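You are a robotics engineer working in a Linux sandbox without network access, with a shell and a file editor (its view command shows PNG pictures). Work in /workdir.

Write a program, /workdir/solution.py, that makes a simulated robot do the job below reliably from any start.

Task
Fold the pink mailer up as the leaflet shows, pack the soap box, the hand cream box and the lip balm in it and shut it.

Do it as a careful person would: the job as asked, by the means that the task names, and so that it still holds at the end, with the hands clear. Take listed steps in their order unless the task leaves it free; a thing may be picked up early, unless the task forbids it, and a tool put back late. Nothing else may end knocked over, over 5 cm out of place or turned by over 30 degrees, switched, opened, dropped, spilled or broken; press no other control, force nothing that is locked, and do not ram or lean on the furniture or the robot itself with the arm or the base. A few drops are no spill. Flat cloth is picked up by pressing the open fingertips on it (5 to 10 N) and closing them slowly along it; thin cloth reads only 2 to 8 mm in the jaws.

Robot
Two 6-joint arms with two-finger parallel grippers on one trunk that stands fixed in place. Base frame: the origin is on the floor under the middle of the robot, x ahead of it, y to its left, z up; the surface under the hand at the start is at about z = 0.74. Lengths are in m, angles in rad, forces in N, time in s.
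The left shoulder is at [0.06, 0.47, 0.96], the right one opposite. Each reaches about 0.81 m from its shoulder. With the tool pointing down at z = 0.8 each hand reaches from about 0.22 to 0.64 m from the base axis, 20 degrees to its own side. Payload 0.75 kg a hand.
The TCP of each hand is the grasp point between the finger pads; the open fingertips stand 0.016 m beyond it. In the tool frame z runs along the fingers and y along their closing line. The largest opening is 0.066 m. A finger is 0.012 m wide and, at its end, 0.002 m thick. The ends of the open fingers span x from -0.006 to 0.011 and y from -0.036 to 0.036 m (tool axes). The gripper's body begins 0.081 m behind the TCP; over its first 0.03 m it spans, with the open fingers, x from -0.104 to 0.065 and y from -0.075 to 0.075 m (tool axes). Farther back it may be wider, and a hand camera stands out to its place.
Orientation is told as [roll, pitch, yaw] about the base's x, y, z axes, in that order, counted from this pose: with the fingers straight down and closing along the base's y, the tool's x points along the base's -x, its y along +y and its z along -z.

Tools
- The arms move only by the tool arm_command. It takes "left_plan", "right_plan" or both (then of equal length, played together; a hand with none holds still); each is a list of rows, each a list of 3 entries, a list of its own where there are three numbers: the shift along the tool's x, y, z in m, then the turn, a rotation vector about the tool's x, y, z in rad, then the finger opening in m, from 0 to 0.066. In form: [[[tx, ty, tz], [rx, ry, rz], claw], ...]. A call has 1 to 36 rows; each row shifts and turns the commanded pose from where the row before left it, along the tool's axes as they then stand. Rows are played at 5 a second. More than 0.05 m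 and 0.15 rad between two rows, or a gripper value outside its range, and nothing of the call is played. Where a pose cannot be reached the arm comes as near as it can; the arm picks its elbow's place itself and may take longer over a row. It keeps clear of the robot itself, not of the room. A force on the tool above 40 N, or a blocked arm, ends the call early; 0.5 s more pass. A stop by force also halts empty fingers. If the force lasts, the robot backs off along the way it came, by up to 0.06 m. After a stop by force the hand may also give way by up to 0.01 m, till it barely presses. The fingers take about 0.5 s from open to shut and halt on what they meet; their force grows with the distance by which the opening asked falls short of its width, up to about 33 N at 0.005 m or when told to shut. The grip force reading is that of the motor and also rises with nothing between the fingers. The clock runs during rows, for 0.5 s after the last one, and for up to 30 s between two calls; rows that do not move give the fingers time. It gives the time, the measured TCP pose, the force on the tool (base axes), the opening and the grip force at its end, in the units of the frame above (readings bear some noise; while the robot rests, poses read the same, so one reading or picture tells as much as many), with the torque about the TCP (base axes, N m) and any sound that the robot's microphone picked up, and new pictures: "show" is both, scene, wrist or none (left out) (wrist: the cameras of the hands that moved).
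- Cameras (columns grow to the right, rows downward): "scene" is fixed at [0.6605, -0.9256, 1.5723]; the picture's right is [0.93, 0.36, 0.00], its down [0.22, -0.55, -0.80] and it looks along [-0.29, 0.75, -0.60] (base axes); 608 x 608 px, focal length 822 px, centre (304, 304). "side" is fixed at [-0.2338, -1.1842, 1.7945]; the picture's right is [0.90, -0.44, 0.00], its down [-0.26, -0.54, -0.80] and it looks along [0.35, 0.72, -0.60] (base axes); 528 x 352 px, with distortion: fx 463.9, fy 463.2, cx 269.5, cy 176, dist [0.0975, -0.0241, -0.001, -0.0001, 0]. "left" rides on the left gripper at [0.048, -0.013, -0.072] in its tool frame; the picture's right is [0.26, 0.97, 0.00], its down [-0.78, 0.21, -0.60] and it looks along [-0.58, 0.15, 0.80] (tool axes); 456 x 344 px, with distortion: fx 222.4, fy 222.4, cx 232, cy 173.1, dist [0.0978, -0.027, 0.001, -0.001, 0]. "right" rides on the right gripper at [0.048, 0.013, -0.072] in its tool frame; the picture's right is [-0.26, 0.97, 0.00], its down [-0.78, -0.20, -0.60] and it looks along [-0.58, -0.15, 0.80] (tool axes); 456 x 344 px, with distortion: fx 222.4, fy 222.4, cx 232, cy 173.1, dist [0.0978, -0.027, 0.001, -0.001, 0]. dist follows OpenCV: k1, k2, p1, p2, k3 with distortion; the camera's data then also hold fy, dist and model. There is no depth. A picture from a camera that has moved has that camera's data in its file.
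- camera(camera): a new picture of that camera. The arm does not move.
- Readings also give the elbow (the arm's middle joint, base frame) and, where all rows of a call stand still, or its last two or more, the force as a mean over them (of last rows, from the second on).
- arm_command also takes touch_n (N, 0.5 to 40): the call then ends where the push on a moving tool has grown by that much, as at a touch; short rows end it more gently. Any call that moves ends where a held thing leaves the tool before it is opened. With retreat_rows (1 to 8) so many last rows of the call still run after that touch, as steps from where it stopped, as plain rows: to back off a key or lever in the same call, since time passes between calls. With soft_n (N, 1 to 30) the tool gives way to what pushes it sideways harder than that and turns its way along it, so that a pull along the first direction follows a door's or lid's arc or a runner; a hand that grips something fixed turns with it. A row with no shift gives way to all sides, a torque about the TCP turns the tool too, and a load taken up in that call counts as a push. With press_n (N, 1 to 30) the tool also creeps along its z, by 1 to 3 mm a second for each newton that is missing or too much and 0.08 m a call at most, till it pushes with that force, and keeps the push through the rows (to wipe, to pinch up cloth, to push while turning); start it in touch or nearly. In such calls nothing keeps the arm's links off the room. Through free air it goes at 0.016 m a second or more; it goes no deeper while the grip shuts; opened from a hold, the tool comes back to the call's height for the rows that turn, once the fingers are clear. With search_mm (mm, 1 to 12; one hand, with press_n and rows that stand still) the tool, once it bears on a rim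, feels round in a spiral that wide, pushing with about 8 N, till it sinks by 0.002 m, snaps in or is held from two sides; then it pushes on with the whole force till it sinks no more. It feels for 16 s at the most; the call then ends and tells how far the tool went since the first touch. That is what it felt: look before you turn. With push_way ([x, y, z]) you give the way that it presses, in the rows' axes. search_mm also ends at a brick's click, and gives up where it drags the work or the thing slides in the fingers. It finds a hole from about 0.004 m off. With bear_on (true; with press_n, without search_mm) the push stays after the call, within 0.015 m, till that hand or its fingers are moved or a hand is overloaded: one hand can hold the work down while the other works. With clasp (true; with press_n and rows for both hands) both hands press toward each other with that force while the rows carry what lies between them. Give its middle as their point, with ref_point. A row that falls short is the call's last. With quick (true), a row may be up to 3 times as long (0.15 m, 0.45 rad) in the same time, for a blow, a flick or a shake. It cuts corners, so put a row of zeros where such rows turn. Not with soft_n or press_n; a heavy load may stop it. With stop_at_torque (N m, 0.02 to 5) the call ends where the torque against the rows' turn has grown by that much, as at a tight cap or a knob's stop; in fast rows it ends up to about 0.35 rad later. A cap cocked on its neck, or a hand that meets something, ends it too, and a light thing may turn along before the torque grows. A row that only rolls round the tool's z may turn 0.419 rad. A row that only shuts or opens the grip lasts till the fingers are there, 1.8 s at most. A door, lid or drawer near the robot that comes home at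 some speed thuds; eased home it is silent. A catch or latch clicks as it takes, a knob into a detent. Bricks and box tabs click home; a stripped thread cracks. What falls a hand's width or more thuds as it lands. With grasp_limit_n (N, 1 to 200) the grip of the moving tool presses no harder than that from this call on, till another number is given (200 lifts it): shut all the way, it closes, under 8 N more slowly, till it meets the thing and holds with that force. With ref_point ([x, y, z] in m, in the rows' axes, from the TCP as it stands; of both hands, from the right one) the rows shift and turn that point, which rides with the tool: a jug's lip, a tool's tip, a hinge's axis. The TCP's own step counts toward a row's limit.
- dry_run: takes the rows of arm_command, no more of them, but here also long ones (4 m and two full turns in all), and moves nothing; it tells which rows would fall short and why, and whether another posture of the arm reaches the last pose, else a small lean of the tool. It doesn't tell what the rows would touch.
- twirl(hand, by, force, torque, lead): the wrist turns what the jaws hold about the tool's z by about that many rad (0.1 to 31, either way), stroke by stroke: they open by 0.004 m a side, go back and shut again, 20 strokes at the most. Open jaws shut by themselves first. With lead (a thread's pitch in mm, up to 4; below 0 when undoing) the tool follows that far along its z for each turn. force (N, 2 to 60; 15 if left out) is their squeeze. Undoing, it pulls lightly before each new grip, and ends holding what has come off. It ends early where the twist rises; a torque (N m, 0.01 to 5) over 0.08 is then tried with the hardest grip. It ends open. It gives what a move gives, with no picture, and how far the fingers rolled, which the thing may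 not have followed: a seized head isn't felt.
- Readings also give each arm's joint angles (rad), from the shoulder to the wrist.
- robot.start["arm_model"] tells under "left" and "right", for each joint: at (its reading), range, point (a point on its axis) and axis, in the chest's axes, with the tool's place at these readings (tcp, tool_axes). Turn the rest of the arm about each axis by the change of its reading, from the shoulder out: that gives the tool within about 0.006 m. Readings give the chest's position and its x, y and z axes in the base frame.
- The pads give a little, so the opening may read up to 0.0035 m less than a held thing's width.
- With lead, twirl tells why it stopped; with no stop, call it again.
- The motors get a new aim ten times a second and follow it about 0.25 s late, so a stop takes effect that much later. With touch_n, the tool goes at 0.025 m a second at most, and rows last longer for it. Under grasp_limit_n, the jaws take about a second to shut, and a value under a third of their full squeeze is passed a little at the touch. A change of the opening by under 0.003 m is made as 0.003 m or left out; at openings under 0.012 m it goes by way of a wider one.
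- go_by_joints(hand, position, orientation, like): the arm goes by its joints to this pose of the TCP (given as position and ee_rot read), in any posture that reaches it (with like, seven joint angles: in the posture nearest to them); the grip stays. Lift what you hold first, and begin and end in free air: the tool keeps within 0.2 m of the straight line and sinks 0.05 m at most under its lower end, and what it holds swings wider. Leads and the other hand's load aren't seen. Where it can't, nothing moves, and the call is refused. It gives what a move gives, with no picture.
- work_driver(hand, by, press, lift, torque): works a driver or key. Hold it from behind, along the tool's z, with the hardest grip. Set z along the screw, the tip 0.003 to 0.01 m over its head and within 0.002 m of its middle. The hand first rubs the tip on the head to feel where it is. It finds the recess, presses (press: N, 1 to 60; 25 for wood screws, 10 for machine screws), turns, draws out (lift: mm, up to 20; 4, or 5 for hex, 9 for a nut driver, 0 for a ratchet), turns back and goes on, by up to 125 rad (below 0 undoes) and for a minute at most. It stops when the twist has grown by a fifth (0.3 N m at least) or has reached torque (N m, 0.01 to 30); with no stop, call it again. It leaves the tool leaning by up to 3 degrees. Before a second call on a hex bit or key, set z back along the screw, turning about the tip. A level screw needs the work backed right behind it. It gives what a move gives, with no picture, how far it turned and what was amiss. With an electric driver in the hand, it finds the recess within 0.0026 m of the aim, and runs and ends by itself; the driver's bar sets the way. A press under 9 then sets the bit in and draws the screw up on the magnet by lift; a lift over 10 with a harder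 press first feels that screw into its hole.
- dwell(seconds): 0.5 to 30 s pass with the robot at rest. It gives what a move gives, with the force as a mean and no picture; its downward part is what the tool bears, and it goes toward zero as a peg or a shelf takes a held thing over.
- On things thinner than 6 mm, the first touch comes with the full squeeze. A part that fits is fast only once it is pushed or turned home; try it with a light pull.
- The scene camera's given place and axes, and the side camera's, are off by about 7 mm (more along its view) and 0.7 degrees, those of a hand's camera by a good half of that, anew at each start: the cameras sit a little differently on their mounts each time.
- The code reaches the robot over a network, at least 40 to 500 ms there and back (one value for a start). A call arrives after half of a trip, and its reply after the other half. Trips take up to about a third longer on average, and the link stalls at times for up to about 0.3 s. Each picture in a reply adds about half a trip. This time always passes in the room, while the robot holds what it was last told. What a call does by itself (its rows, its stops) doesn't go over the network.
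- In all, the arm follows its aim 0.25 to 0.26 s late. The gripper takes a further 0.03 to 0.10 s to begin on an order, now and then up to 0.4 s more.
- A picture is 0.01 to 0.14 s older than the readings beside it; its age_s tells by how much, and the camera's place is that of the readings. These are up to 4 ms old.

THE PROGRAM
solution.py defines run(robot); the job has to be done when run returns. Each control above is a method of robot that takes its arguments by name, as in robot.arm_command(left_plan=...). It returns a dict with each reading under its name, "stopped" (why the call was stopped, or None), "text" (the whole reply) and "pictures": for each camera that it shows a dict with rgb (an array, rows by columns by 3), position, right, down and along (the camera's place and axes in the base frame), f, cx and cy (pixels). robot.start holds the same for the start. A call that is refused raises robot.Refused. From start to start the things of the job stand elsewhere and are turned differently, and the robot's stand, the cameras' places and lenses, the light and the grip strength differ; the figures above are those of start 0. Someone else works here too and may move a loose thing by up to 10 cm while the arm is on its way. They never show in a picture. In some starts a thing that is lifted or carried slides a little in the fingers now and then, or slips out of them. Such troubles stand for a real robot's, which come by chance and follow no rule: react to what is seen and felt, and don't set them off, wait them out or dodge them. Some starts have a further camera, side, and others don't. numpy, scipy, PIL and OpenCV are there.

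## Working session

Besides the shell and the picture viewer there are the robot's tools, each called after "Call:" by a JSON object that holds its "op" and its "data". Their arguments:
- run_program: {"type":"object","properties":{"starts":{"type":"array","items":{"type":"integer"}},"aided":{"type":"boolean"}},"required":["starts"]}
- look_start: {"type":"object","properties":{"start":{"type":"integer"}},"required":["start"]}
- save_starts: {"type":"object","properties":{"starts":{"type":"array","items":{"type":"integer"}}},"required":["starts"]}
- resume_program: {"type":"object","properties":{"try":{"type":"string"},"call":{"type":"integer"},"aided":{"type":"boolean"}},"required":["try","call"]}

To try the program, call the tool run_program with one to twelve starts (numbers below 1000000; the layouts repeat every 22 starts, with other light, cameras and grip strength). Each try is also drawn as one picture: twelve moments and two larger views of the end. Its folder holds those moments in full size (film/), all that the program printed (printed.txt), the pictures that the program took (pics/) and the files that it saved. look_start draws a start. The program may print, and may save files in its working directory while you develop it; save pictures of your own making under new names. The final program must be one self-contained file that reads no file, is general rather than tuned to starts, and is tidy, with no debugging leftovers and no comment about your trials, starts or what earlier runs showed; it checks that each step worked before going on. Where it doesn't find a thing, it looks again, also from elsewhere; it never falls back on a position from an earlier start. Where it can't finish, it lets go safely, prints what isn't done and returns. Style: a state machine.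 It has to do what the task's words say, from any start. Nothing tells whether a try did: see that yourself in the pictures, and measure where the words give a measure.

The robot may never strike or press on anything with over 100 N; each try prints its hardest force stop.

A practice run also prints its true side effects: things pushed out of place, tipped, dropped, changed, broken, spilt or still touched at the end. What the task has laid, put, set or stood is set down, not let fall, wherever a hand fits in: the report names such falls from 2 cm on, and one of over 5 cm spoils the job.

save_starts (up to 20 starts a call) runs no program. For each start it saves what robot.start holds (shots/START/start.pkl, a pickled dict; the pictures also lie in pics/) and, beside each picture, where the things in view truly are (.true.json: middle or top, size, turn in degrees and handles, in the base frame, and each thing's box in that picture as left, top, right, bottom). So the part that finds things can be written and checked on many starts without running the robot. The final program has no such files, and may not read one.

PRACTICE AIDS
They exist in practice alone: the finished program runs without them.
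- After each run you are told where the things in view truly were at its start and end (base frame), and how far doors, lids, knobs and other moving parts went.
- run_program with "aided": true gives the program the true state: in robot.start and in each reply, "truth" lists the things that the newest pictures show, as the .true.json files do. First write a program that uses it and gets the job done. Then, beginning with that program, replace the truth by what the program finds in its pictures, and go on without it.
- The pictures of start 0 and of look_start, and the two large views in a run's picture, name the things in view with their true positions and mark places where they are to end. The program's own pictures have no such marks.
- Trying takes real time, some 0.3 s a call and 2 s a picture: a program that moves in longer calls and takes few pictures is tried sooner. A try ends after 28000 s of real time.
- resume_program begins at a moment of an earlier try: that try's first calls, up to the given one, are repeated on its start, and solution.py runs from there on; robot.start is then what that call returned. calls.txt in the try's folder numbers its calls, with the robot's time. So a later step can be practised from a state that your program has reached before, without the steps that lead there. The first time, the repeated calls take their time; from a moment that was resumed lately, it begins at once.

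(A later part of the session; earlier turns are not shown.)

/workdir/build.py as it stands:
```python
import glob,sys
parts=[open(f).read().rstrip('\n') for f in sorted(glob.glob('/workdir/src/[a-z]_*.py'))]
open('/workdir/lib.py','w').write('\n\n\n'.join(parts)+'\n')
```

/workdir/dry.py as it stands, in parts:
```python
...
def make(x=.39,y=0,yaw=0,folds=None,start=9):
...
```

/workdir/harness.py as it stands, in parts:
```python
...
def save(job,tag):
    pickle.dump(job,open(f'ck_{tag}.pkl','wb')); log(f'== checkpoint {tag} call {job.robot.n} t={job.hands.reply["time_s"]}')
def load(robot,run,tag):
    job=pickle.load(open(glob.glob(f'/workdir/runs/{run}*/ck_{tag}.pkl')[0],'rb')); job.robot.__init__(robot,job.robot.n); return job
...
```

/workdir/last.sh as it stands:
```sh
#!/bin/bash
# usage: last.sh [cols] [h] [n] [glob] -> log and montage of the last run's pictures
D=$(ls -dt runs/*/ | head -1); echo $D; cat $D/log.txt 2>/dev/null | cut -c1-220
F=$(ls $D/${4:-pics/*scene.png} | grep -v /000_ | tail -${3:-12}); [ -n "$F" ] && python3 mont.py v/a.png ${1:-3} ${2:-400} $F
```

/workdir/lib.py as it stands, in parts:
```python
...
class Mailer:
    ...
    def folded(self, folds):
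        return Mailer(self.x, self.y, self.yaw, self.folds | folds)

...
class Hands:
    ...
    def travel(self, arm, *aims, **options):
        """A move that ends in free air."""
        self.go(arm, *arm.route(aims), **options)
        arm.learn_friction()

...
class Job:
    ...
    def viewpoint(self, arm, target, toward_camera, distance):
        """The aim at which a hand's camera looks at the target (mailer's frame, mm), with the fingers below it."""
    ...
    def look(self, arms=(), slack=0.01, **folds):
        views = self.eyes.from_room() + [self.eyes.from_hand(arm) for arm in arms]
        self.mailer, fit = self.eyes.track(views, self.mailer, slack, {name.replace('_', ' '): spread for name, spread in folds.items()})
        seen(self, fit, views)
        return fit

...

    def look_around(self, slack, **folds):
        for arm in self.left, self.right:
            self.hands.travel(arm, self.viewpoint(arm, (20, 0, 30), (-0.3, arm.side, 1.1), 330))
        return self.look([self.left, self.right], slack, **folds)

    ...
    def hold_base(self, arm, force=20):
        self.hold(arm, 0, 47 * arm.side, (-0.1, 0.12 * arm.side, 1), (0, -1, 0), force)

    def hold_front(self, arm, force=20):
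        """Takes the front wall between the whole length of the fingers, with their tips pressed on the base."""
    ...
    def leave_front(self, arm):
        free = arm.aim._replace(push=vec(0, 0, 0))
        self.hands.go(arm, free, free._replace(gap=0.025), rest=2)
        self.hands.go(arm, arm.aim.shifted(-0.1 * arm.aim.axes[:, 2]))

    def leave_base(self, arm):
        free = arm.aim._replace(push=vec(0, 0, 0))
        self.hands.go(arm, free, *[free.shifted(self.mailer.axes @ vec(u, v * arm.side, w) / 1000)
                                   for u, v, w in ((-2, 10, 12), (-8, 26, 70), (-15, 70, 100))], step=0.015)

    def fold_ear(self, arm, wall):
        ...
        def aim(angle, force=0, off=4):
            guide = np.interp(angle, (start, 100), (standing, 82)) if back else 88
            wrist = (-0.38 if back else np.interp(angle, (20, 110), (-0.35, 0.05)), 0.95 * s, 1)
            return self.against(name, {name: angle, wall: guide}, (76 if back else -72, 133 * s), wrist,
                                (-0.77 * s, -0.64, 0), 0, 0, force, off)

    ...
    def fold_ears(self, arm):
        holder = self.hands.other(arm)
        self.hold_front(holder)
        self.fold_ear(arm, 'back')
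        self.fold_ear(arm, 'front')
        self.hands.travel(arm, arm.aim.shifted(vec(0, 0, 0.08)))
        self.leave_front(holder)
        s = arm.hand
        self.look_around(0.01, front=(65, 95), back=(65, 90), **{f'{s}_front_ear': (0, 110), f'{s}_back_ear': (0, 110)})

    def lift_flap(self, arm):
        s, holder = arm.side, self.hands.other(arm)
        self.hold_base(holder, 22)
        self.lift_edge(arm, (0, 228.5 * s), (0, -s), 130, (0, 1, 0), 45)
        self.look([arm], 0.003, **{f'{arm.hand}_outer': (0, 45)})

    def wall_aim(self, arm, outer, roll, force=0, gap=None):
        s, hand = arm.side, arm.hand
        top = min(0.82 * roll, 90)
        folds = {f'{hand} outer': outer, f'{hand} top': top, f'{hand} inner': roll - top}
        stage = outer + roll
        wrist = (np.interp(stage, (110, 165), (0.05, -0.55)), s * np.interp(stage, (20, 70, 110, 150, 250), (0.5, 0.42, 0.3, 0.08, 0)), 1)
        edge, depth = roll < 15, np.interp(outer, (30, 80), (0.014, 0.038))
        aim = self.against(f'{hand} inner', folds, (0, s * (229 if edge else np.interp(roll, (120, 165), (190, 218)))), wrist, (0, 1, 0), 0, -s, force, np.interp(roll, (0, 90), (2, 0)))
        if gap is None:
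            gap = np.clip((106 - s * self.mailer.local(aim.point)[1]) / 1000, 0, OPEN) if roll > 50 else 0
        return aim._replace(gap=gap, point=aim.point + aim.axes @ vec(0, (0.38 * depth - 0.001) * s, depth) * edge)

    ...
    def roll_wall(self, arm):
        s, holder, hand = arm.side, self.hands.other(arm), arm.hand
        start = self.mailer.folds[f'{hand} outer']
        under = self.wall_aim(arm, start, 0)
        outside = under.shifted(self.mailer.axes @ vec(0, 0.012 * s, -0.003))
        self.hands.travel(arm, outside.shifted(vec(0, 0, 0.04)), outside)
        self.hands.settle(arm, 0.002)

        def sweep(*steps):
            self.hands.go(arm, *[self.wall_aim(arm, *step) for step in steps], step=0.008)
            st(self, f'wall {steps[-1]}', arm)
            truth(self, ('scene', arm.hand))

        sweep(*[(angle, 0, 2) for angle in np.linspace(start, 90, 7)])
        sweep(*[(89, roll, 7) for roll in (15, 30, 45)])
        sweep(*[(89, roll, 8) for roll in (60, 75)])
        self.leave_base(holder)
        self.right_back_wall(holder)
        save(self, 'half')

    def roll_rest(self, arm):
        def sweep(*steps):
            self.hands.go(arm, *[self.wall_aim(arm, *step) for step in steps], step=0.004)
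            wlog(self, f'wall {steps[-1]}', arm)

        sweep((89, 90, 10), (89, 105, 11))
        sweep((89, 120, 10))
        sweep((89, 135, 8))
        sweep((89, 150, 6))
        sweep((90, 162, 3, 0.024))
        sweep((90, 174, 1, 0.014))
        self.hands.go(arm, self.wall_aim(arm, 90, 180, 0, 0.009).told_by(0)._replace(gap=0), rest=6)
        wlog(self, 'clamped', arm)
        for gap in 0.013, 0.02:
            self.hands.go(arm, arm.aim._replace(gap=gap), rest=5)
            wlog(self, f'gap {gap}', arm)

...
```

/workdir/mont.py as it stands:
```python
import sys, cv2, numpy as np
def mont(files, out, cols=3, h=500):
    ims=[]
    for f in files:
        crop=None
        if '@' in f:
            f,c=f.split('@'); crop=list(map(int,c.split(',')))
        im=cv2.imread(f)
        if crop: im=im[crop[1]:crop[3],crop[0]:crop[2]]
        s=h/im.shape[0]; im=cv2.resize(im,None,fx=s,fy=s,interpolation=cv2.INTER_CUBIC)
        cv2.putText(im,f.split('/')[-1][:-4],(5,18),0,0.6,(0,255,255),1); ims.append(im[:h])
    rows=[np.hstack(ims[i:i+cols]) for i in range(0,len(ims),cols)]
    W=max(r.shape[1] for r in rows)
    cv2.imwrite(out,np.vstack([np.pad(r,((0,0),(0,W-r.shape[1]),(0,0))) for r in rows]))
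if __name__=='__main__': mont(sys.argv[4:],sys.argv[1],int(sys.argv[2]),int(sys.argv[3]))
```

```bash
cd /workdir && cat src/e_eyes.py && sed -n 1,207p src/c_vision.py
```

```text
# ---------------------------------------------------------------- looking

PLAY = np.radians([0.15, 0.2, 0.2, 0.7, 0.5, 0.5])


class Eyes:
    """Takes pictures and keeps the cameras' true poses."""

    def __init__(self, robot, hands):
        self.robot, self.hands = robot, hands
        self.room = {name: None for name in ('scene', 'side') if name in robot.start['pictures']}
        self.in_tool = {}
        for arm in hands.left, hands.right:
            tcp, axes, _ = arm.forward(arm.joints)
            position, camera = View(robot.start['pictures'][arm.hand]).given
            self.in_tool[arm] = (position - tcp) @ axes, axes.T @ camera

    def from_room(self):
        views = []
        for name, pose in self.room.items():
            views.append(View(self.robot.camera(camera=name)['pictures'][name]))
            views[-1].name, views[-1].arm, views[-1].pose = name, None, pose or views[-1].given
        return views

    def from_hand(self, arm):
        reply = self.robot.camera(camera=arm.hand)
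        view = View(reply['pictures'][arm.hand])
        tcp, axes, _ = arm.forward(arm.joints)
        view.name, view.arm, view.joints, view.gap = arm.hand, arm, arm.joints, arm.gap
        view.in_tool = (view.given[0] - tcp) @ axes, axes.T @ view.given[1]
        view.pose = self.hand_camera(view, arm.offsets)
        return view

    @staticmethod
    def hand_camera(view, offsets):
        tcp, axes, _ = view.arm.forward(view.joints + offsets)
        position, turned = nudged(view.in_tool, view.arm.mount)
        return tcp + axes @ position, axes @ turned

    def calibrate(self, views, blank):
        """Measures the errors of arms and cameras against the flat blank. Gives the blank's place, or None."""
        arms = self.hands.left, self.hands.right
        for arm in arms:
            mounts = [fit_mount(view, view.in_tool, view.gap) for view in views if view.arm is arm]
            mounts = [mount for mount in mounts if mount is not None]
            if not mounts:
                return None
            arm.mount = np.median(mounts, axis=0)
        measured = []
        for view in views:
            rough = self.hand_camera(view, view.arm.offsets) if view.arm else view.given
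            sigmas = [0.012] * 3 + [0.05 if view.arm else 0.015] * 3
            reaches = (40, 30, 24, 16, 10, 6, 4, 3) if view.arm else (20, 14, 10, 6, 4, 3)
            fit = refine([view], lambda p: (blank, [nudged(rough, p)]), sigmas, reaches)
            if fit.share > 0.6 and fit.agree > 60:
                if view.arm:
                    tcp, _, jacobian = view.arm.forward(view.joints)
                    jacobian[:3] += np.cross(jacobian[3:].T, rough[0] - tcp).T
                    spread = (jacobian * PLAY ** 2) @ jacobian.T + np.diag([0.0007] * 3 + [0.002] * 3) ** 2
                else:
                    spread = np.diag([0.008] * 3 + [0.012] * 3) ** 2
                whiten = np.linalg.inv(np.linalg.cholesky(fit.covariance + spread))
                measured.append((view, nudged(rough, fit.values), whiten))
        if any(sum(view.arm is arm for view, _, _ in measured) < 3 for arm in arms):
            return None

        def carried(pose, change):
            return blank.origin + vec(*change[:2], 0) + rz(change[2]) @ (pose[0] - blank.origin), rz(change[2]) @ pose[1]

        def residuals(x):
            offsets = dict(zip(arms, (x[3:9], x[9:15])))
            out = [x[3:] / np.radians(2)]
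            for view, pose, whiten in measured:
                model = self.hand_camera(view, offsets[view.arm]) if view.arm else view.given
                seen = carried(pose, x)
                out.append(whiten @ np.r_[model[0] - seen[0], rotvec_of(model[1] @ seen[1].T)])
            for arm in arms:
                joints = np.mean([view.joints for view in views if view.arm is arm], axis=0)
                out.append(arm.forward(joints)[2][:3] @ offsets[arm] / 0.006)
            return np.concatenate(out)

        x = least_squares(residuals, np.zeros(15), loss='soft_l1', f_scale=2, x_scale='jac').x
        for arm, offsets in zip(arms, (x[3:9], x[9:15])):
            arm.calibrated = offsets
            arm.set_offsets(offsets)
        self.room.update({view.name: carried(pose, x) for view, pose, _ in measured if not view.arm})
        return blank.moved(*x[:3])

    def track(self, views, mailer, slack=0.01, folds=None):
        """Fits the mailer's place (known within slack, m) and the named folds (each known within a range of degrees)."""
        folds = folds or {}
        first = 3 + len(folds)
        for name, (low, high) in folds.items():
            if high - low > 30:
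                mailer = max((mailer.folded({name: angle}) for angle in np.arange(low, high + 1, 6.0)),
                             key=lambda guess: overlap(views, guess))

        def state_of(p):
            changes = p[first:].reshape(-1, 6)
            poses = [self.hand_camera(view, view.arm.calibrated + change) if view.arm else nudged(view.pose, change)
                     for view, change in zip(views, changes)]
            return mailer.moved(*p[:3]).folded({name: mailer.folds[name] + d for name, d in zip(folds, p[3:])}), poses

        sigmas = [slack, slack, slack * 400] + [min(10, (high - low) / 2) for low, high in folds.values()]
        for view in views:
            sigmas += list(PLAY) if view.arm else [0.001] * 6 if self.room[view.name] else [0.008] * 6
        fit = refine(views, state_of, sigmas, (30, 22, 16, 10, 6, 4, 3))
        found, poses = state_of(fit.values)
        for view, pose, change in zip(views, poses, fit.values[first:].reshape(-1, 6)):
            view.pose = pose
            if view.arm and fit.share > 0.6:
                view.arm.set_offsets(view.arm.calibrated + change)
        return found, fit
# ---------------------------------------------------------------- pictures

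class View:
    """A picture with its camera, and maps of its colours that do not depend on the light."""

    def __init__(self, picture):
        self.rgb = np.asarray(picture['rgb'])
        axes = np.array([picture['right'], picture['down'], picture['along']], float).T
        self.given = self.pose = np.array(picture['position'], float), Rotation.from_matrix(axes).as_matrix()
        self.focal = vec(picture['f'], picture.get('fy', picture['f']))
        self.centre = vec(picture['cx'], picture['cy'])
        self.dist = np.array(picture.get('dist', np.zeros(5)), float)
        smooth = cv2.GaussianBlur(self.rgb.astype(np.float32), (0, 0), 0.7)
        logs = np.log(smooth + 6)
        self.bright = smooth.max(axis=2) / np.percentile(smooth.max(axis=2), 90)
        self.dark = self.bright < 0.3
        magenta = logs[..., 0] + logs[..., 2] - 2 * logs[..., 1]
        warm = logs[..., 0] - logs[..., 2]
        grey = (self.bright > 0.55) & (np.abs(magenta) < 0.2) & (np.abs(warm) < 0.4)
        if grey.sum() > 500:
            magenta, warm = magenta - np.median(magenta[grey]), warm - np.median(warm[grey])
        self.magenta, self.warm = magenta, warm
        self.tints = {'mailer': np.clip(magenta / 0.38, 0, 1)}

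    def project(self, points, pose=None):
        position, axes = pose or self.pose
        q = (points - position) @ axes
        depth = np.maximum(q[..., 2], 1e-3)
        x, y = q[..., 0] / depth, q[..., 1] / depth
        k1, k2, p1, p2, k3 = self.dist
        r2 = np.minimum(x * x + y * y, 2.5)
        gain = 1 + r2 * (k1 + r2 * (k2 + r2 * k3))
        lens = np.stack([x * gain + (2 * p1 * x * y + p2 * (r2 + 2 * x * x)) * (r2 < 2.5),
                         y * gain + (2 * p2 * x * y + p1 * (r2 + 2 * y * y)) * (r2 < 2.5)], -1)
        return np.clip(lens * self.focal + self.centre, -2e4, 2e4)

    def inside(self, pixels, margin=0):
        rows, cols = self.dark.shape
        return ((pixels[..., 0] >= margin) & (pixels[..., 0] <= cols - 1 - margin)
                & (pixels[..., 1] >= margin) & (pixels[..., 1] <= rows - 1 - margin))

    def normals(self, points, ways, pose):
        """Pixels of points on lines, and the lines' normals in the picture."""
        pixels = self.project(points, pose)
        along = self.project(points + 0.001 * ways, pose) - pixels
        return pixels, along[:, ::-1] * [1, -1] / (np.linalg.norm(along, axis=1, keepdims=True) + 1e-9)

    def silhouette(self, plates, pose=None, scale=1):
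        position, axes = pose or self.pose
        mask = np.zeros(np.multiply(self.dark.shape, scale), np.uint8)
        for plate, R, t in plates:
            sides = np.roll(plate.outline, -1, axis=0) - plate.outline
            dense = (plate.outline[:, None] + sides[:, None] * np.linspace(0, 1, 8, endpoint=False)[:, None])
            for layer in np.linspace(-1, 1, 3 + round(plate.half[2] / 0.0006) // 4 * 4):
                points = (dense.reshape(-1, 3) + layer * plate.half) @ R.T + t
                points = points[(points - position) @ axes[:, 2] > 0.01]
                if len(points) > 2:
                    pixels = (self.project(points, pose) + 0.5) * scale - 0.5
                    cv2.fillPoly(mask, [np.round(pixels * 8).astype(np.int32)], 1, shift=3)
        return mask


def sample(image, pixels):
    grid = np.asarray(pixels, np.float32)
    flat = grid.reshape(-1, grid.shape[-2], 2)
    values = cv2.remap(np.asarray(image, np.float32), flat, None, cv2.INTER_LINEAR, borderMode=cv2.BORDER_REPLICATE)
    return values.reshape(grid.shape[:-1])


def nudged(pose, change):
    return pose[0] + change[:3], turn(change[3:6]) @ pose[1]


def find_steps(view, tint, blind, pixels, normals, reach):
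    """Along each normal, the nearest place where the tint falls away. Gives which were found, and their pixels."""
    steps = np.arange(-reach - 4, reach + 4.1)
    line = pixels[:, None] + steps[:, None] * normals[:, None]
    values, hidden = sample(tint, line), (sample(blind, line) > 0.5) | ~view.inside(line)

    def mean(profile, shifts):
        return sum(profile[:, 4 + k:len(steps) - 4 + k] for k in shifts) / len(shifts)

    drop = mean(values, (-3, -2, -1)) - mean(values, (1, 2, 3))
    usable = (mean(hidden * 1.0, (-4, -3, 3, 4)) == 0) & (drop > 0.45)
    score = np.where(usable, drop - 0.3 * np.abs(steps[4:-4]) / max(reach, 6), -1)
    best, rows = score.argmax(1), np.arange(len(pixels))
    window = values[rows[:, None], best[:, None] + np.arange(1, 8)]
    high, low = window[:, :2].mean(1), window[:, -2:].mean(1)
    share = np.clip((window - low[:, None]) / np.maximum(high - low, 0.2)[:, None], 0, 1)
    return score[rows, best] > 0, pixels + (steps[best + 4] + share.sum(1) - 3.5)[:, None] * normals


def robust_step(residuals, p, sigmas, reach):
    """One Gauss-Newton step on residuals in pixels, with Gaussian priors about zero.

    Gives the new parameters, their covariance and the number of residuals that agree with them.
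    """
    r = residuals(p)
    jacobian = np.stack([(residuals(p + step * 0.01) - r) / 0.01 for step in np.diag(sigmas)], 1)
    move = np.zeros(len(p))
    for scale in (reach / 2, reach / 3, reach / 4, reach / 5):
        weights = 0.3 / (1 + ((r + jacobian @ move) / max(scale, 0.8)) ** 2) ** 2 / max(scale, 1)
        normal = jacobian.T @ (jacobian * weights[:, None]) + np.eye(len(p))
        move = -np.linalg.solve(normal, jacobian.T @ (weights * r) + p / sigmas)
    agree = int((np.abs(r + jacobian @ move) < 1.5).sum())
    return p + move * sigmas, np.linalg.inv(normal) * np.outer(sigmas, sigmas), agree


def rim_points(thing):
    return np.vstack([plate.rim @ R.T + t for plate, R, t in thing.plates()])


def match_outline(view, thing, pose, reach):
    """Pairs the silhouette of a thing with the picture's edges.

    Gives the indices of the rim points, their outward normals, the pixels found and the number of points in sight.
    """
    plates, points = thing.plates(), rim_points(thing)
    pixels, normals = view.normals(points, np.vstack([plate.ways @ R.T for plate, R, _ in plates]), pose)
    across = pixels[:, None] + vec(-3, -1, 1, 3)[:, None] * normals[:, None]
    cover = sample(view.silhouette(plates, pose, 2), (across + 0.5) * 2 - 0.5) > 0.5
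    outward = cover[:, :2].all(1) & ~cover[:, 2:].any(1)
    inward = cover[:, 2:].all(1) & ~cover[:, :2].any(1)
    normals[inward] *= -1
    index = np.flatnonzero((outward | inward) & view.inside(pixels, 4) & ((points - pose[0]) @ pose[1][:, 2] > 0.02))
    if len(index) == 0:
        return index, normals[index], pixels[index], 0
    found, edges = find_steps(view, view.tints[thing.name], view.dark, pixels[index], normals[index], reach)
    in_sight = int((sample(view.dark, across[index]) < 0.5).all(1).sum())
    return index[found], normals[index][found], edges[found], in_sight


class Fit(NamedTuple):
    values: np.ndarray
    covariance: np.ndarray
    agree: int      # points of the silhouette that lie on an edge
    share: float    # their share of those in sight


def refine(views, state_of, sigmas, reaches=(24, 16, 10, 6, 4, 3)):
    """Fits parameters so that a thing's silhouette meets the pictures'.

    state_of(parameters) gives the thing and one camera pose for each view.
    """
    sigmas = np.asarray(sigmas, float)
    fit = Fit(np.zeros(len(sigmas)), np.diag(sigmas ** 2), 0, 0.0)
    for reach in reaches:
        thing, poses = state_of(fit.values)
        matches = [match_outline(view, thing, pose, reach) for view, pose in zip(views, poses)]

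        def residuals(p):
            model, cameras = state_of(p)
            points = rim_points(model)
            return np.concatenate([((view.project(points[index], pose) - edges) * normals).sum(1)
                                   for view, pose, (index, normals, edges, _) in zip(views, cameras, matches)])

        if sum(len(match[0]) for match in matches) >= 8:
            values, covariance, agree = robust_step(residuals, fit.values, sigmas, reach)
            fit = Fit(values, covariance, agree, agree / max(sum(match[3] for match in matches), 1))
    return fit


def overlap(views, thing):
    """How well a thing's silhouette covers its colour in the views, and nothing else."""
    return sum(((2 * view.tints[thing.name] - 1) * ~view.dark)[view.silhouette(thing.plates()) > 0].sum() for view in views)


def fit_mount(view, pose, gap):
    """How a hand camera sits off its given pose (tool frame), from the outline of the fingertips; None if unseen."""
    lines = (((18.6, 8.8, -20), (11.5, -1.4, 11), 14), ((7, 0, 16), (1.2, 0, 16), 6), ((-1.3, 0, 13), (-6.9, 0, -20), 14))
    points = np.vstack([(np.linspace(a, b, n) + vec(0, gap * 500, 0)) * vec(1, s, 1) / 1000
                        for s in (1, -1) for a, b, n in lines])
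    ways = np.vstack([[-s * unit(np.subtract(b, a) * vec(1, s, 1))] * n for s in (1, -1) for a, b, n in lines])
    black = np.clip((0.6 - view.bright) / 0.45, 0, 1)
    sigmas, mount, agree = vec(0.003, 0.003, 0.004, 0.007, 0.007, 0.007), np.zeros(6), 0
    for reach in (24, 18, 12, 8, 5, 3):
        pixels, normals = view.normals(points, ways, nudged(pose, mount))
        found, edges = find_steps(view, black, black < 0, pixels, normals, reach)
        mount, _, agree = robust_step(lambda p: ((view.project(points, nudged(pose, p)) - edges) * normals).sum(1)[found],
                                      mount, sigmas, reach)
    return mount if agree > 0.8 * len(points) else None


def table_grid(height, cell):
    x, y = np.meshgrid(np.arange(0.0, 0.85, cell), np.arange(-0.6, 0.6, cell), indexing='ij')
    return np.stack([x, y, np.full_like(x, TABLE + height)], -1)


def search_blank(views):
    """The flat blank's rough place: where its outline best covers the pink that the views show on the table."""
    cell, reach = 0.005, 64
    grid = table_grid(CARD / 1000, cell)
    evidence = np.zeros(grid.shape[:2], np.float32)
    for view in views:
        pixels = view.project(grid)
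        evidence += (2 * sample(view.tints['mailer'], pixels) - 1) * view.inside(pixels) * (1 - sample(view.dark, pixels))
    evidence = np.pad(np.clip(evidence, -1, 1), reach)
    best, blank = 0, None
    for yaw in range(-180, 180, 3):
        shape = np.zeros((2 * reach + 1, 2 * reach + 1), np.uint8)
        for plate, R, t in Mailer(0, 0, yaw).plates():
            cv2.fillPoly(shape, [np.round((plate.outline @ R.T + t)[:, 1::-1] / cell + reach).astype(np.int32)], 1)
        template = (2.0 * shape - cv2.dilate(shape, np.ones((13, 13)))).astype(np.float32)
        score = cv2.matchTemplate(evidence, template, cv2.TM_CCORR) / shape.sum()
        if score.max() > best:
            best, blank = score.max(), Mailer(*grid[np.unravel_index(score.argmax(), score.shape)][:2], yaw)
    return blank if best > 0.6 else None
```

```bash
cd /workdir && python3 - <<'E'
s=open('src/f_job.py').read()
s=s.replace('''        self.hold_front(holder)
        self.fold_ear(arm, 'back')''','''        self.hold_front(holder)
        self.look_from(arm, 0.006, back=(60, 85))
        self.fold_ear(arm, 'back')''')
s=s.replace('''    def look_around(self''','''    def look_from(self, arm, slack, **folds):
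        self.hands.travel(arm, self.viewpoint(arm, (20, 60 * arm.side, 30), (-0.3, arm.side, 1.1), 280))
        return self.look([arm], slack, **folds)

    def look_around(self''')
s=s.replace("(76 if back else -72, 133 * s)","(76 if back else -72, (129 if back else 133) * s)")
s=s.replace('''        self.hold_base(holder, 22)
        self.lift_edge''','''        self.hold_front(holder, 22)
        self.look_from(arm, 0.006)
        self.lift_edge''')
s=s.replace("        self.leave_base(holder)\n        self.right_back_wall","        self.leave_front(holder)\n        self.right_back_wall")
open('src/f_job.py','w').write(s)
E
python3 build.py; cat > t9.py <<'E'
import dry
from lib import *
j=dry.make(.395,.003,0,{'front':88,'back':70,'left wing':10,'left back ear':86,'left front ear':87,'right back ear':80,'right front ear':88})
j.lift_flap(j.left); j.mailer=j.mailer.folded({'left outer':15}); j.roll_wall(j.left)
E
python3 t9.py | grep -v "|front -1"; cat > solution.py <<'E'
import sys; sys.path.insert(0,'/workdir')
from lib import *
from harness import *
def run(robot):
    j=load(robot,'033','front')
    j.fold_ears(j.left); save(j,'ears1')
    j.fold_ears(j.right); save(j,'ears2')
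    j.lift_flap(j.left); save(j,'flap1')
E
```

```text
land:771 r  [ 56.  43.  82.   5.  47. -37.]  f+|front 5, f-|front 6
land:773 r  [ 56.  44.  82.   5.  46. -37.]  f+|front 5, f-|front 5
bear:767 r  [ 56.  44.  82.   5.  46. -37.]  f+|front 5, f-|front 6
sweep:1070 l  [40. 29. 92. 22. 49. 27.]  f-|L.inner -1, f+|L.inner 5
sweep:1070 l  [50. 30. 91. -4. 44. 51.]  f-|L.inner 3, rail|hand 7
sweep:1070 l  [ 57.  29.  99. -36.  38.  82.]  f-tip|L.inner -1, rail|hand 0, f-|hand 3, cam|hand 10, wrist|hand 12
leave_front:982 r  [ 56.  32.  84.   4.  57. -37.]  brk|hand 4
right_back_wall:1054 r  [ 49.  38.  84. -14.  46.  55.]  f+tip|R.back ear -1, f+|R.back ear -1, f-tip|R.back ear -1, f-|R.back ear -1
right_back_wall:1056 r  [ 57.  36.  99. -55.  35.  97.]  f+tip|R.back ear -1, f-tip|R.back ear -1, f+|R.back ear -1, f-|R.back ear -1
```

Call:
{"op": "resume_program", "data": {"try": "033_start9", "call": 148, "aided": true}}

```text
start 9: the program ran to its end; ended at 460 s after 127 calls; force stops 0; side effects: giveaway is still touched; giveaway front is still touched; picture: runs/046_start9/film.png
truly, at the start (base frame, m): pink mailer middle [0.342, 0.004, 0.741], turned -90.0 degrees; soap box middle [0.456, -0.199, 0.748], turned -177.0 degrees; pink mailer inside top [0.346, 0.005, 0.743], turned -90.0 degrees; hand cream box middle [0.344, -0.295, 0.748], turned 63.0 degrees; lip balm middle [0.6, 0.242, 0.748], turned 17.0 degrees; caddy handle middle [0.375, -0.405, 0.812], turned -180.0 degrees; pink mailer left outer wall middle [0.342, 0.134, 0.741], turned to -0.0 degrees (shut 90.0, open 0.0); pink mailer left wall top middle [0.341, 0.169, 0.741], turned to 0.0 degrees (shut 90.0, open 0.0); pink mailer left front ear middle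 [0.255, 0.124, 0.741], turned to -0.0 degrees (shut 90.0, open 0.0); pink mailer left inner wall middle [0.341, 0.204, 0.741], turned to 0.0 degrees (shut 90.0, open 0.0); pink mailer left back ear middle [0.428, 0.125, 0.741], turned to 0.0 degrees (shut 90.0, open 0.0); pink mailer right inner wall middle [0.344, -0.195, 0.741], turned to 0.0 degrees (shut 90.0, open 0.0); pink mailer right wall top middle [0.343, -0.16, 0.741], turned to 0.0 degrees (shut 90.0, open 0.0); pink mailer front wall middle [0.255, 0.004, 0.741], turned to 0.0 degrees (shut 90.0, open 0.0); pink mailer right back ear middle [0.43, -0.115, 0.741], turned to 0.0 degrees (shut 90.0, open 0.0); pink mailer back wall middle [0.431, 0.005, 0.741], turned to -0.0 degrees (shut 90.0, open 0.0)
truly, at the end (base frame, m): pink mailer middle [0.404, 0.002, 0.742], turned -92.0 degrees; soap box middle [0.485, -0.205, 0.748], turned 174.0 degrees; pink mailer inside top [0.408, 0.001, 0.743], turned -92.0 degrees; hand cream box middle [0.344, -0.295, 0.748], turned 63.0 degrees; lip balm middle [0.6, 0.242, 0.748], turned 17.0 degrees; pink mailer front wall middle [0.347, 0.004, 0.773], turned to 88.7 degrees (shut 90.0, open 0.0); pink mailer right front ear middle [0.368, -0.093, 0.772], turned to 87.9 degrees (shut 90.0, open 0.0); pink mailer left inner wall middle [0.412, 0.197, 0.769], turned to 0.2 degrees (shut 90.0, open 0.0); pink mailer right outer wall middle [0.398, -0.128, 0.742], turned to 0.1 degrees (shut 90.0, open 0.0); pink mailer left wall top middle [0.411, 0.164, 0.759], turned to -0.1 degrees (shut 90.0, open 0.0); pink mailer right back ear middle [0.444, -0.099, 0.778], turned to 80.4 degrees (shut 90.0, open 0.0); pink mailer back wall middle [0.472, -0.001, 0.771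], turned to 69.1 degrees (shut 90.0, open 0.0); pink mailer left front ear middle [0.376, 0.099, 0.772], turned to 88.3 degrees (shut 90.0, open 0.0); pink mailer left lid wing middle [0.507, 0.107, 0.852], turned to 10.0 degrees (shut 90.0, open 0.0); pink mailer left outer wall middle [0.409, 0.13, 0.75], turned to 15.5 degrees (shut 90.0, open 0.0); pink mailer right wall top middle [0.397, -0.163, 0.742], turned to 0.3 degrees (shut 90.0, open 0.0)
truly, parts that move: pink mailer left outer wall turns from 90 (shut) to 0 (open) degrees: -0 at the start, -0 to 45 on the way, 15.5 at the end; pink mailer left wall top turns from 90 (shut) to 0 (open) degrees: 0 at the start, -0.1 to 8.4 on the way, -0.1 at the end; pink mailer left front ear turns from 90 (shut) to 0 (open) degrees: -0 at the start, -13.3 to 148.3 on the way, 88.3 at the end; pink mailer left inner wall turns from 90 (shut) to 0 (open) degrees: 0 at the start, 0 to 7.6 on the way, 0.2 at the end; pink mailer left back ear turns from 90 (shut) to 0 (open) degrees: 0 at the start, -1 to 136.3 on the way, 80.9 at the end; pink mailer right inner wall turns from 90 (shut) to 0 (open) degrees: 0 at the start, 0 to 0 on the way, -0 at the end; pink mailer right wall top turns from 90 (shut) to 0 (open) degrees: 0 at the start, 0 to 0.3 on the way, 0.3 at the end; pink mailer front wall turns from 90 (shut) to 0 (open) degrees: 0 at the start, 0 to 89.6 on the way, 88.7 at the end
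```

```bash
cd /workdir && ./last.sh 4 300 8 | grep -v behind | cut -c1-150
```

```text
runs/046_start9/
#156 front held r tip [-55.5 -37.8  -0.2] lag [0.6 0.6 1.6] F [-1.   0.5 22.4] gap 1.9
  #160 SEEN 0.393 0.004 -1 share 0.80 n 911 err -4 -1 0| front 92/88 back 76/75 lid -4/? L.front ear 0/-13 L.wing 10/10 R.front ear 0/-13
#167 folded l tip [ 27.2 108.8  24.4] lag [2.8 3.  1.4] F [ 2.   1.  -2.9] gap 0.0
  #169 T: ([0.397, 0.005, 0.743], -1, 1) L.back ear 70, front 89, L.top 1, R.front ear -13, L.front ear -13, L.lid wing 10, back 92, R.back ear -1
#170 folded l tip [37.9 70.1 29.5] lag [-4.4  2.4 -4.9] F [-1.8  2.4  1.8] gap 0.0
  #172 T: ([0.397, 0.005, 0.742], -1, 0) L.back ear 136, front 88, R.front ear -13, back 69, L.top 1, L.front ear -13, L.lid wing 10, lid -4
  #177 T: ([0.397, 0.005, 0.742], -1, 0) front 88, L.back ear 81, R.front ear -13, L.top 1, L.lid wing 10, L.front ear -13, back 69
#182 folded l tip [-22.3 109.4  21.9] lag [-0.9  3.6 -3.6] F [-2.1  2.2  0.9] gap 0.0
  #184 T: ([0.397, 0.005, 0.742], -1, 0) L.front ear 73, front 88, L.top 1, L.back ear 81, R.front ear -13, back 69, R.back ear -1
#185 folded l tip [-32.3  63.2  18.4] lag [ 3.7  6.1 -0.4] F [-0.1  1.4  1.4] gap 0.0
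  #187 T: ([0.397, 0.005, 0.742], -1, 0) L.front ear 148, front 88, R.front ear -13, L.back ear 81, L.top 1, back 69, R.back ear -1
  #192 T: ([0.397, 0.005, 0.742], -1, 0) front 88, L.front ear 88, R.front ear -13, L.top 1, L.back ear 81, back 69, R.back ear -1
  #202 SEEN 0.394 0.003 -1 share 0.83 n 1320 err -4 -3 -0| front 91/? back 70/? lid -4/? L.front ear 97/88 L.back ear 92/81 L.wing 10/10 R.front ear 0
== checkpoint ears1 call 202 t=336.9
#209 front held l tip [-55.5  36.1   2.8] lag [ 0.1 -0.8  1.1] F [-1.  -2.2 20.9] gap 1.9
  #213 SEEN 0.395 0.004 -1 share 0.85 n 724 err -4 -1 -0| front 91/89 back 70/69 lid -4/? L.front ear 97/88 L.back ear 92/81 L.wing 10/? R.front ear 0
#218 folded r tip [  30.4 -109.1   26.4] lag [ 0.5 -2.6  0.2] F [ 3.1 -1.  -1.9] gap 0.0
  #220 T: ([0.399, 0.006, 0.742], -1, 1) R.back ear 65, front 90, L.front ear 88, R.front ear -13, R.lid wing 1, L.back ear 81, back 90
#221 folded r tip [ 38.  -73.   26.6] lag [-4.5  0.5 -2.1] F [-1.3 -2.9  1.4] gap 0.0
  #223 T: ([0.399, 0.006, 0.742], -1, 0) R.back ear 135, front 89, L.front ear 88, back 69, R.front ear -13, R.lid wing 1, L.back ear 81
  #228 T: ([0.399, 0.006, 0.742], -1, 0) front 89, L.front ear 88, R.back ear 80, R.lid wing 1, R.front ear -13, L.back ear 81, back 69
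#231 folded r tip [ -23.5 -110.2   20.8] lag [ 0.3 -2.9 -2.5] F [-1.6 -1.6  1.5] gap 0.0
  #233 T: ([0.399, 0.006, 0.742], -1, 0) R.front ear 71, front 89, L.front ear 88, R.back ear 80, L.back ear 81, back 69, L.top 1
#234 folded r tip [-35.6 -65.1  16.3] lag [ 6.9 -4.3  1.7] F [-0.1 -2.3  1.2] gap 0.0
  #236 T: ([0.399, 0.006, 0.742], -1, 0) R.front ear 147, front 89, L.front ear 88, R.back ear 80, L.back ear 81, back 69, L.top 1
  #241 T: ([0.399, 0.006, 0.742], -1, 0) front 89, L.front ear 88, R.front ear 88, R.back ear 80, L.back ear 81, back 69
  #251 SEEN 0.397 0.001 -1 share 0.87 n 1503 err -4 -3 -0| front 92/? back 69/? lid -4/? L.front ear 97/88 L.back ear 92/81 L.wing 10/10 R.front ear 1
== checkpoint ears2 call 251 t=428.6
#260 front held r tip [-55.3 -35.6   1.4] lag [0.8 0.5 1. ] F [-0.9  2.3 23.2] gap 1.9
  #264 SEEN 0.399 0.002 -2 share 0.90 n 1049 err -5 -2 -0| front 92/89 back 69/69 lid -4/? L.front ear 97/88 L.back ear 92/81 L.wing 10/10 R.front ear
#268 landed l tip [ -1.5 235.8   1. ] lag [ 0.1 -0.4 -0.7] F [0.9 0.  1.5] gap 65.6
#269 at edge l tip [ -0.5 225.3   0.8] lag [-0.   0.9 -0.5] F [-0.8 11.2  0.3] gap 65.9
#270 lifted l tip [-10.6 171.   97.7] lag [10.2 15.6 -0.6] F [ 0.6  0.7 -2.9] gap 65.9
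  #271 T: ([0.404, 0.002, 0.742], -2, 0) front 89, L.inner 8, R.front ear 88, L.top 8, L.outer 45, L.front ear 88, L.back ear 81, L.lid wing 10, R.bac
  #275 SEEN 0.399 0.000 -2 share 0.90 n 1018 err -5 -2 -0| front 92/89 back 69/69 lid -4/? L.front ear 97/88 L.back ear 92/? L.outer 15/16 L.wing 10/1
== checkpoint flap1 call 275 t=459.7
```

```bash
cd /workdir && python3 - <<'E'
s=open('src/f_job.py').read()
s=s.replace('''        sweep(*[(89, roll, 7) for roll in (15, 30, 45)])
        sweep(*[(89, roll, 8) for roll in (60, 75)])
''','''        sweep(*[(89, roll, 5) for roll in (15, 30, 45)])
''')
s=s.replace('''        sweep((89, 90, 10), (89, 105, 11))
        sweep((89, 120, 10))
        sweep((89, 135, 8))
''','''        sweep((89, 60, 6), (89, 75, 6))
        sweep((89, 90, 7), (89, 105, 7))
        sweep((89, 120, 7))
        sweep((89, 135, 7))
''')
s=s.replace("np.interp(roll, (120, 165), (190, 218))","np.interp(roll, (120, 165), (196, 218))")
open('src/f_job.py','w').write(s)
E
python3 build.py; cat > t9.py <<'E'
import dry
from lib import *
j=dry.make(.395,.003,0,{'front':88,'back':70,'left wing':10,'left back ear':86,'left front ear':87,'right back ear':80,'right front ear':88})
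j.lift_flap(j.left); j.mailer=j.mailer.folded({'left outer':15}); j.roll_wall(j.left); j.roll_rest(j.left)
E
python3 t9.py | grep -v "|front"; cat > solution.py <<'E'
import sys; sys.path.insert(0,'/workdir')
from lib import *
from harness import *
def run(robot):
    j=load(robot,'046','flap1')
    j.roll_wall(j.left); j.roll_rest(j.left)
E
```

```text
sweep:1070 l  [40. 29. 92. 22. 49. 27.]  f-|L.inner -1, f+|L.inner 5
sweep:1070 l  [50. 30. 90. -4. 45. 52.]  f-|L.inner 3, rail|hand 9, cam|hand 14, f-|hand 14
leave_front:982 r  [ 56.  32.  84.   4.  57. -37.]  brk|hand 2
right_back_wall:1051 r  [ 50.  31.  86. -13.  52.  54.]  brk|hand 10
right_back_wall:1054 r  [ 49.  38.  84. -14.  46.  55.]  f+tip|R.back ear -1, f+|R.back ear -1, f-tip|R.back ear -1, f-|R.back ear -1
right_back_wall:1056 r  [ 57.  36.  99. -55.  35.  97.]  f+tip|R.back ear -1, f-tip|R.back ear -1, f+|R.back ear -1, f-|R.back ear -1
sweep:1082 l  [ 57.  30.  98. -36.  39.  82.]  f-tip|L.inner -1, brk|tuck 1
sweep:1082 l  [ 58.  32.  98. -38.  38.  85.]  f-tip|L.inner -1
sweep:1082 l  [ 58.  33.  97. -39.  38.  86.]  f-tip|L.inner -1, f+|L.outer 6
sweep:1082 l  [ 58.  35.  97. -40.  38.  88.]  f-tip|L.inner -1, f+|L.outer 5
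sweep:1082 l  [ 58.  37.  97. -41.  38.  89.]  f-tip|L.inner -1, f-|L.inner 4, f+|L.outer 5
sweep:1082 l  [ 58.  38.  96. -42.  38.  91.]  f+|L.outer -1, f+|L.front ear -0, f+|L.top 1, f-|L.inner 3, f+|L.back ear 3
sweep:1082 l  [ 58.  38.  97. -43.  37.  91.]  f+|L.outer -1, f+tip|L.outer -1, f+|L.front ear -0, f+|L.top 0, f-|L.inner 1
roll_rest:1092 l  [ 58.  38.  98. -44.  36.  92.]  f+|L.top -1, f-|L.top -1, f-tip|L.inner -1, f+tip|L.outer -1, f+|L.outer -1
roll_rest:1095 l  [ 58.  38.  98. -44.  36.  92.]  f+|L.front ear -1, f+tip|L.front ear -1, f-|L.front ear 3, f+|L.back ear 3
roll_rest:1095 l  [ 58.  38.  98. -44.  36.  92.]  f+|L.front ear 3, f+|L.back ear 4
```

Call:
{"op": "resume_program", "data": {"try": "046_start9", "call": 275, "aided": true}}

```text
start 9: the program crashed; ended at 497 s after 32 calls; force stops 1, the hardest at 40 N; side effects: giveaway left roll is still touched; giveaway left inner is still touched; picture: runs/047_start9/film.png
truly, at the start (base frame, m): pink mailer middle [0.342, 0.004, 0.741], turned -90.0 degrees; soap box middle [0.456, -0.199, 0.748], turned -177.0 degrees; pink mailer inside top [0.346, 0.005, 0.743], turned -90.0 degrees; hand cream box middle [0.344, -0.295, 0.748], turned 63.0 degrees; lip balm middle [0.6, 0.242, 0.748], turned 17.0 degrees; caddy handle middle [0.375, -0.405, 0.812], turned -180.0 degrees; pink mailer left outer wall middle [0.342, 0.134, 0.741], turned to -0.0 degrees (shut 90.0, open 0.0); pink mailer left wall top middle [0.341, 0.169, 0.741], turned to 0.0 degrees (shut 90.0, open 0.0); pink mailer left front ear middle [0.255, 0.124, 0.741], turned to -0.0 degrees (shut 90.0, open 0.0); pink mailer left inner wall middle [0.341, 0.204, 0.741], turned to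 0.0 degrees (shut 90.0, open 0.0); pink mailer left back ear middle [0.428, 0.125, 0.741], turned to 0.0 degrees (shut 90.0, open 0.0); pink mailer right inner wall middle [0.344, -0.195, 0.741], turned to 0.0 degrees (shut 90.0, open 0.0); pink mailer right wall top middle [0.343, -0.16, 0.741], turned to 0.0 degrees (shut 90.0, open 0.0); pink mailer front wall middle [0.255, 0.004, 0.741], turned to 0.0 degrees (shut 90.0, open 0.0); pink mailer right back ear middle [0.43, -0.115, 0.741], turned to 0.0 degrees (shut 90.0, open 0.0); pink mailer back wall middle [0.431, 0.005, 0.741], turned to -0.0 degrees (shut 90.0, open 0.0)
truly, at the end (base frame, m): pink mailer middle [0.413, -0.037, 0.741], turned -95.0 degrees; soap box middle [0.489, -0.218, 0.748], turned -168.0 degrees; pink mailer inside top [0.417, -0.037, 0.743], turned -95.0 degrees; hand cream box middle [0.338, -0.31, 0.748], turned 65.0 degrees; lip balm middle [0.6, 0.242, 0.748], turned 17.0 degrees; pink mailer left wall top middle [0.421, 0.058, 0.807], turned to 53.5 degrees (shut 90.0, open 0.0); pink mailer left inner wall middle [0.419, 0.03, 0.826], turned to 1.2 degrees (shut 90.0, open 0.0); pink mailer right front ear middle [0.373, -0.133, 0.771], turned to 78.3 degrees (shut 90.0, open 0.0); pink mailer left outer wall middle [0.421, 0.061, 0.773], turned to 90.4 degrees (shut 90.0, open 0.0); pink mailer right back ear middle [0.448, -0.14, 0.778], turned to 78.7 degrees (shut 90.0, open 0.0); pink mailer left front ear middle [0.391, 0.061, 0.771], turned to 90.0 degrees (shut 90.0, open 0.0); pink mailer left back ear middle [0.464, 0.051, 0.778], turned to 97.7 degrees (shut 90.0, open 0.0); pink mailer right outer wall middle [0.401, -0.166, 0.742], turned to 0.0 degrees (shut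 90.0, open 0.0); pink mailer front wall middle [0.357, -0.032, 0.773], turned to 91.7 degrees (shut 90.0, open 0.0); pink mailer back wall middle [0.48, -0.043, 0.771], turned to 69.5 degrees (shut 90.0, open 0.0); pink mailer right wall top middle [0.398, -0.201, 0.742], turned to 0.2 degrees (shut 90.0, open 0.0)
truly, parts that move: pink mailer left outer wall turns from 90 (shut) to 0 (open) degrees: -0 at the start, -0 to 90.7 on the way, 90.4 at the end; pink mailer left wall top turns from 90 (shut) to 0 (open) degrees: 0 at the start, -0.1 to 66.8 on the way, 53.5 at the end; pink mailer left front ear turns from 90 (shut) to 0 (open) degrees: -0 at the start, -13.3 to 148.3 on the way, 90 at the end; pink mailer left inner wall turns from 90 (shut) to 0 (open) degrees: 0 at the start, 0 to 13.5 on the way, 1.2 at the end; pink mailer left back ear turns from 90 (shut) to 0 (open) degrees: 0 at the start, -1 to 136.3 on the way, 97.7 at the end; pink mailer right inner wall turns from 90 (shut) to 0 (open) degrees: 0 at the start, 0 to 0 on the way, -0 at the end; pink mailer right wall top turns from 90 (shut) to 0 (open) degrees: 0 at the start, 0 to 0.3 on the way, 0.2 at the end; pink mailer front wall turns from 90 (shut) to 0 (open) degrees: 0 at the start, 0 to 91.8 on the way, 91.7 at the end
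Traceback (most recent call last):
  File "solution.py", line 6, in run
    j.roll_wall(j.left); j.roll_rest(j.left)
                         ~~~~~~~~~~~^^^^^^^^
  File "/workdir/lib.py", line 1090, in roll_rest
    sweep((90, 162, 3, 0.024))
    ~~~~~^^^^^^^^^^^^^^^^^^^^^
  File "/workdir/lib.py", line 1082, in sweep
    self.hands.go(arm, *[self.wall_aim(arm, *step) for step in steps], step=0.004)
    ~~~~~~~~~~~~~^^^^^^^^^^^^^^^^^^^^^^^^^^^^^^^^^^^^^^^^^^^^^^^^^^^^^^^^^^^^^^^^^
  File "/workdir/lib.py", line 590, in go
    self.play({arm: aims}, **options)
    ~~~~~~~~~^^^^^^^^^^^^^^^^^^^^^^^^
  File "/workdir/lib.py", line 584, in play
    raise Blocked(trouble)
lib.Blocked: stopped in row 3 (left hand): the force on the tool passed its limit at 40 N (the readings are from after the stop); the commanded pose is now the measured one
```

```bash
cd /workdir && ./last.sh 4 300 8 | grep -v behind | cut -c1-170
```

```text
runs/047_start9/
#277 wall (np.float64(90.0), 0, 2) l tip [ -3.2 100.7  93.6] lag [ 1.1  0.8 -1.6] F [-2.2  2.2  1.3] gap 0.0
  #279 T: ([0.404, 0.002, 0.742], -2, 0) L.inner 6, front 89, L.top 16, R.front ear 88, L.outer 83, L.back ear 86, L.front ear 89, L.lid wing 10, R.back ear 80, back 69
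#280 wall (89, 45, 5) l tip [-4.2 73.7 89.3] lag [4.  4.1 2.5] F [ 0.7 -0.4  0.4] gap 0.0
  #282 T: ([0.404, 0.002, 0.741], -2, 0) L.inner 14, front 89, L.top 36, R.front ear 88, L.outer 90, L.front ear 90, L.back ear 94, L.lid wing 10, R.back ear 80, back 69
#288 ear pinched r tip [ 40.3 -94.9  49.4] lag [-3.6 -2.4 -1.5] F [ 0.3  0.3 -0.2] gap 0.0
#289 upright r tip [  17.3 -105.5   23. ] lag [ 3.7  7.6 14.8] F [3.  0.3 4.5] gap 0.0
  #291 T: ([0.404, -0.024, 0.742], -2, 0) L.inner 5, R.back ear 79, L.top 22, R.front ear 73, L.outer 83, L.front ear 89, L.back ear 87, back 69, L.lid wing 10
== checkpoint half call 291 t=484.9
294 wall (89, 75, 6) [90.4 22.4  2.9 91.5 69.1] roll 25.3 gap 39.2 grip 0.0 F [-0.4  2.2  6.5] tip [-0.5 69.2 73.3]
297 wall (89, 105, 7) [90.7 52.1  2.8 91.7 69.2] roll 54.9 gap 41.0 grip 0.0 F [-8.1  6.3 21.6] tip [ 2.  65.2 71. ]
300 wall (89, 120, 7) [90.6 57.4  2.8 91.6 69.3] roll 60.2 gap 37.8 grip 0.0 F [-9.9  5.8 24.9] tip [ 1.6 64.1 70.4]
303 wall (89, 135, 7) [90.7 61.   2.8 91.7 69.4] roll 63.8 gap 39.4 grip 0.0 F [-13.    9.5  31.9] tip [ 8.5 61.7 70.8]
306 wall (89, 150, 6) [90.4 66.8  2.6 91.8 69.5] roll 69.4 gap 36.2 grip 0.1 F [-12.8   8.5  35. ] tip [14.  58.9 69.6]
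  #307 STOP stopped in row 3 (left hand): the force on the tool passed its limit at 40 N (the readings [-1.4, 0.7, 5.1] [-1.0, 1.0, -0.5]
```

```bash
cd /workdir && python3 - <<'E'
s=open('src/f_job.py').read()
s=s.replace('''        sweep(*[(89, roll, 5) for roll in (15, 30, 45)])
''','''        sweep(*[(89, roll, 5) for roll in (15, 30, 45)])
        sweep(*[(89, roll, 6) for roll in (60, 75)])
''')
s=s.replace("        sweep((89, 60, 6), (89, 75, 6))\n","")
s=s.replace("        self.leave_front(holder)\n        self.right_back_wall","        self.leave_base(holder)\n        self.right_back_wall")
s=s.replace("        self.hold_front(holder, 22)\n","        self.hold_base(holder, 22)\n")
open('src/f_job.py','w').write(s)
E
python3 build.py; cat > solution.py <<'E'
import sys; sys.path.insert(0,'/workdir')
from lib import *
from harness import *
def run(robot):
    j=load(robot,'046','ears2')
    j.lift_flap(j.left); save(j,'flap1')
    j.roll_wall(j.left); j.roll_rest(j.left)
E
```

```text
(no output)
```

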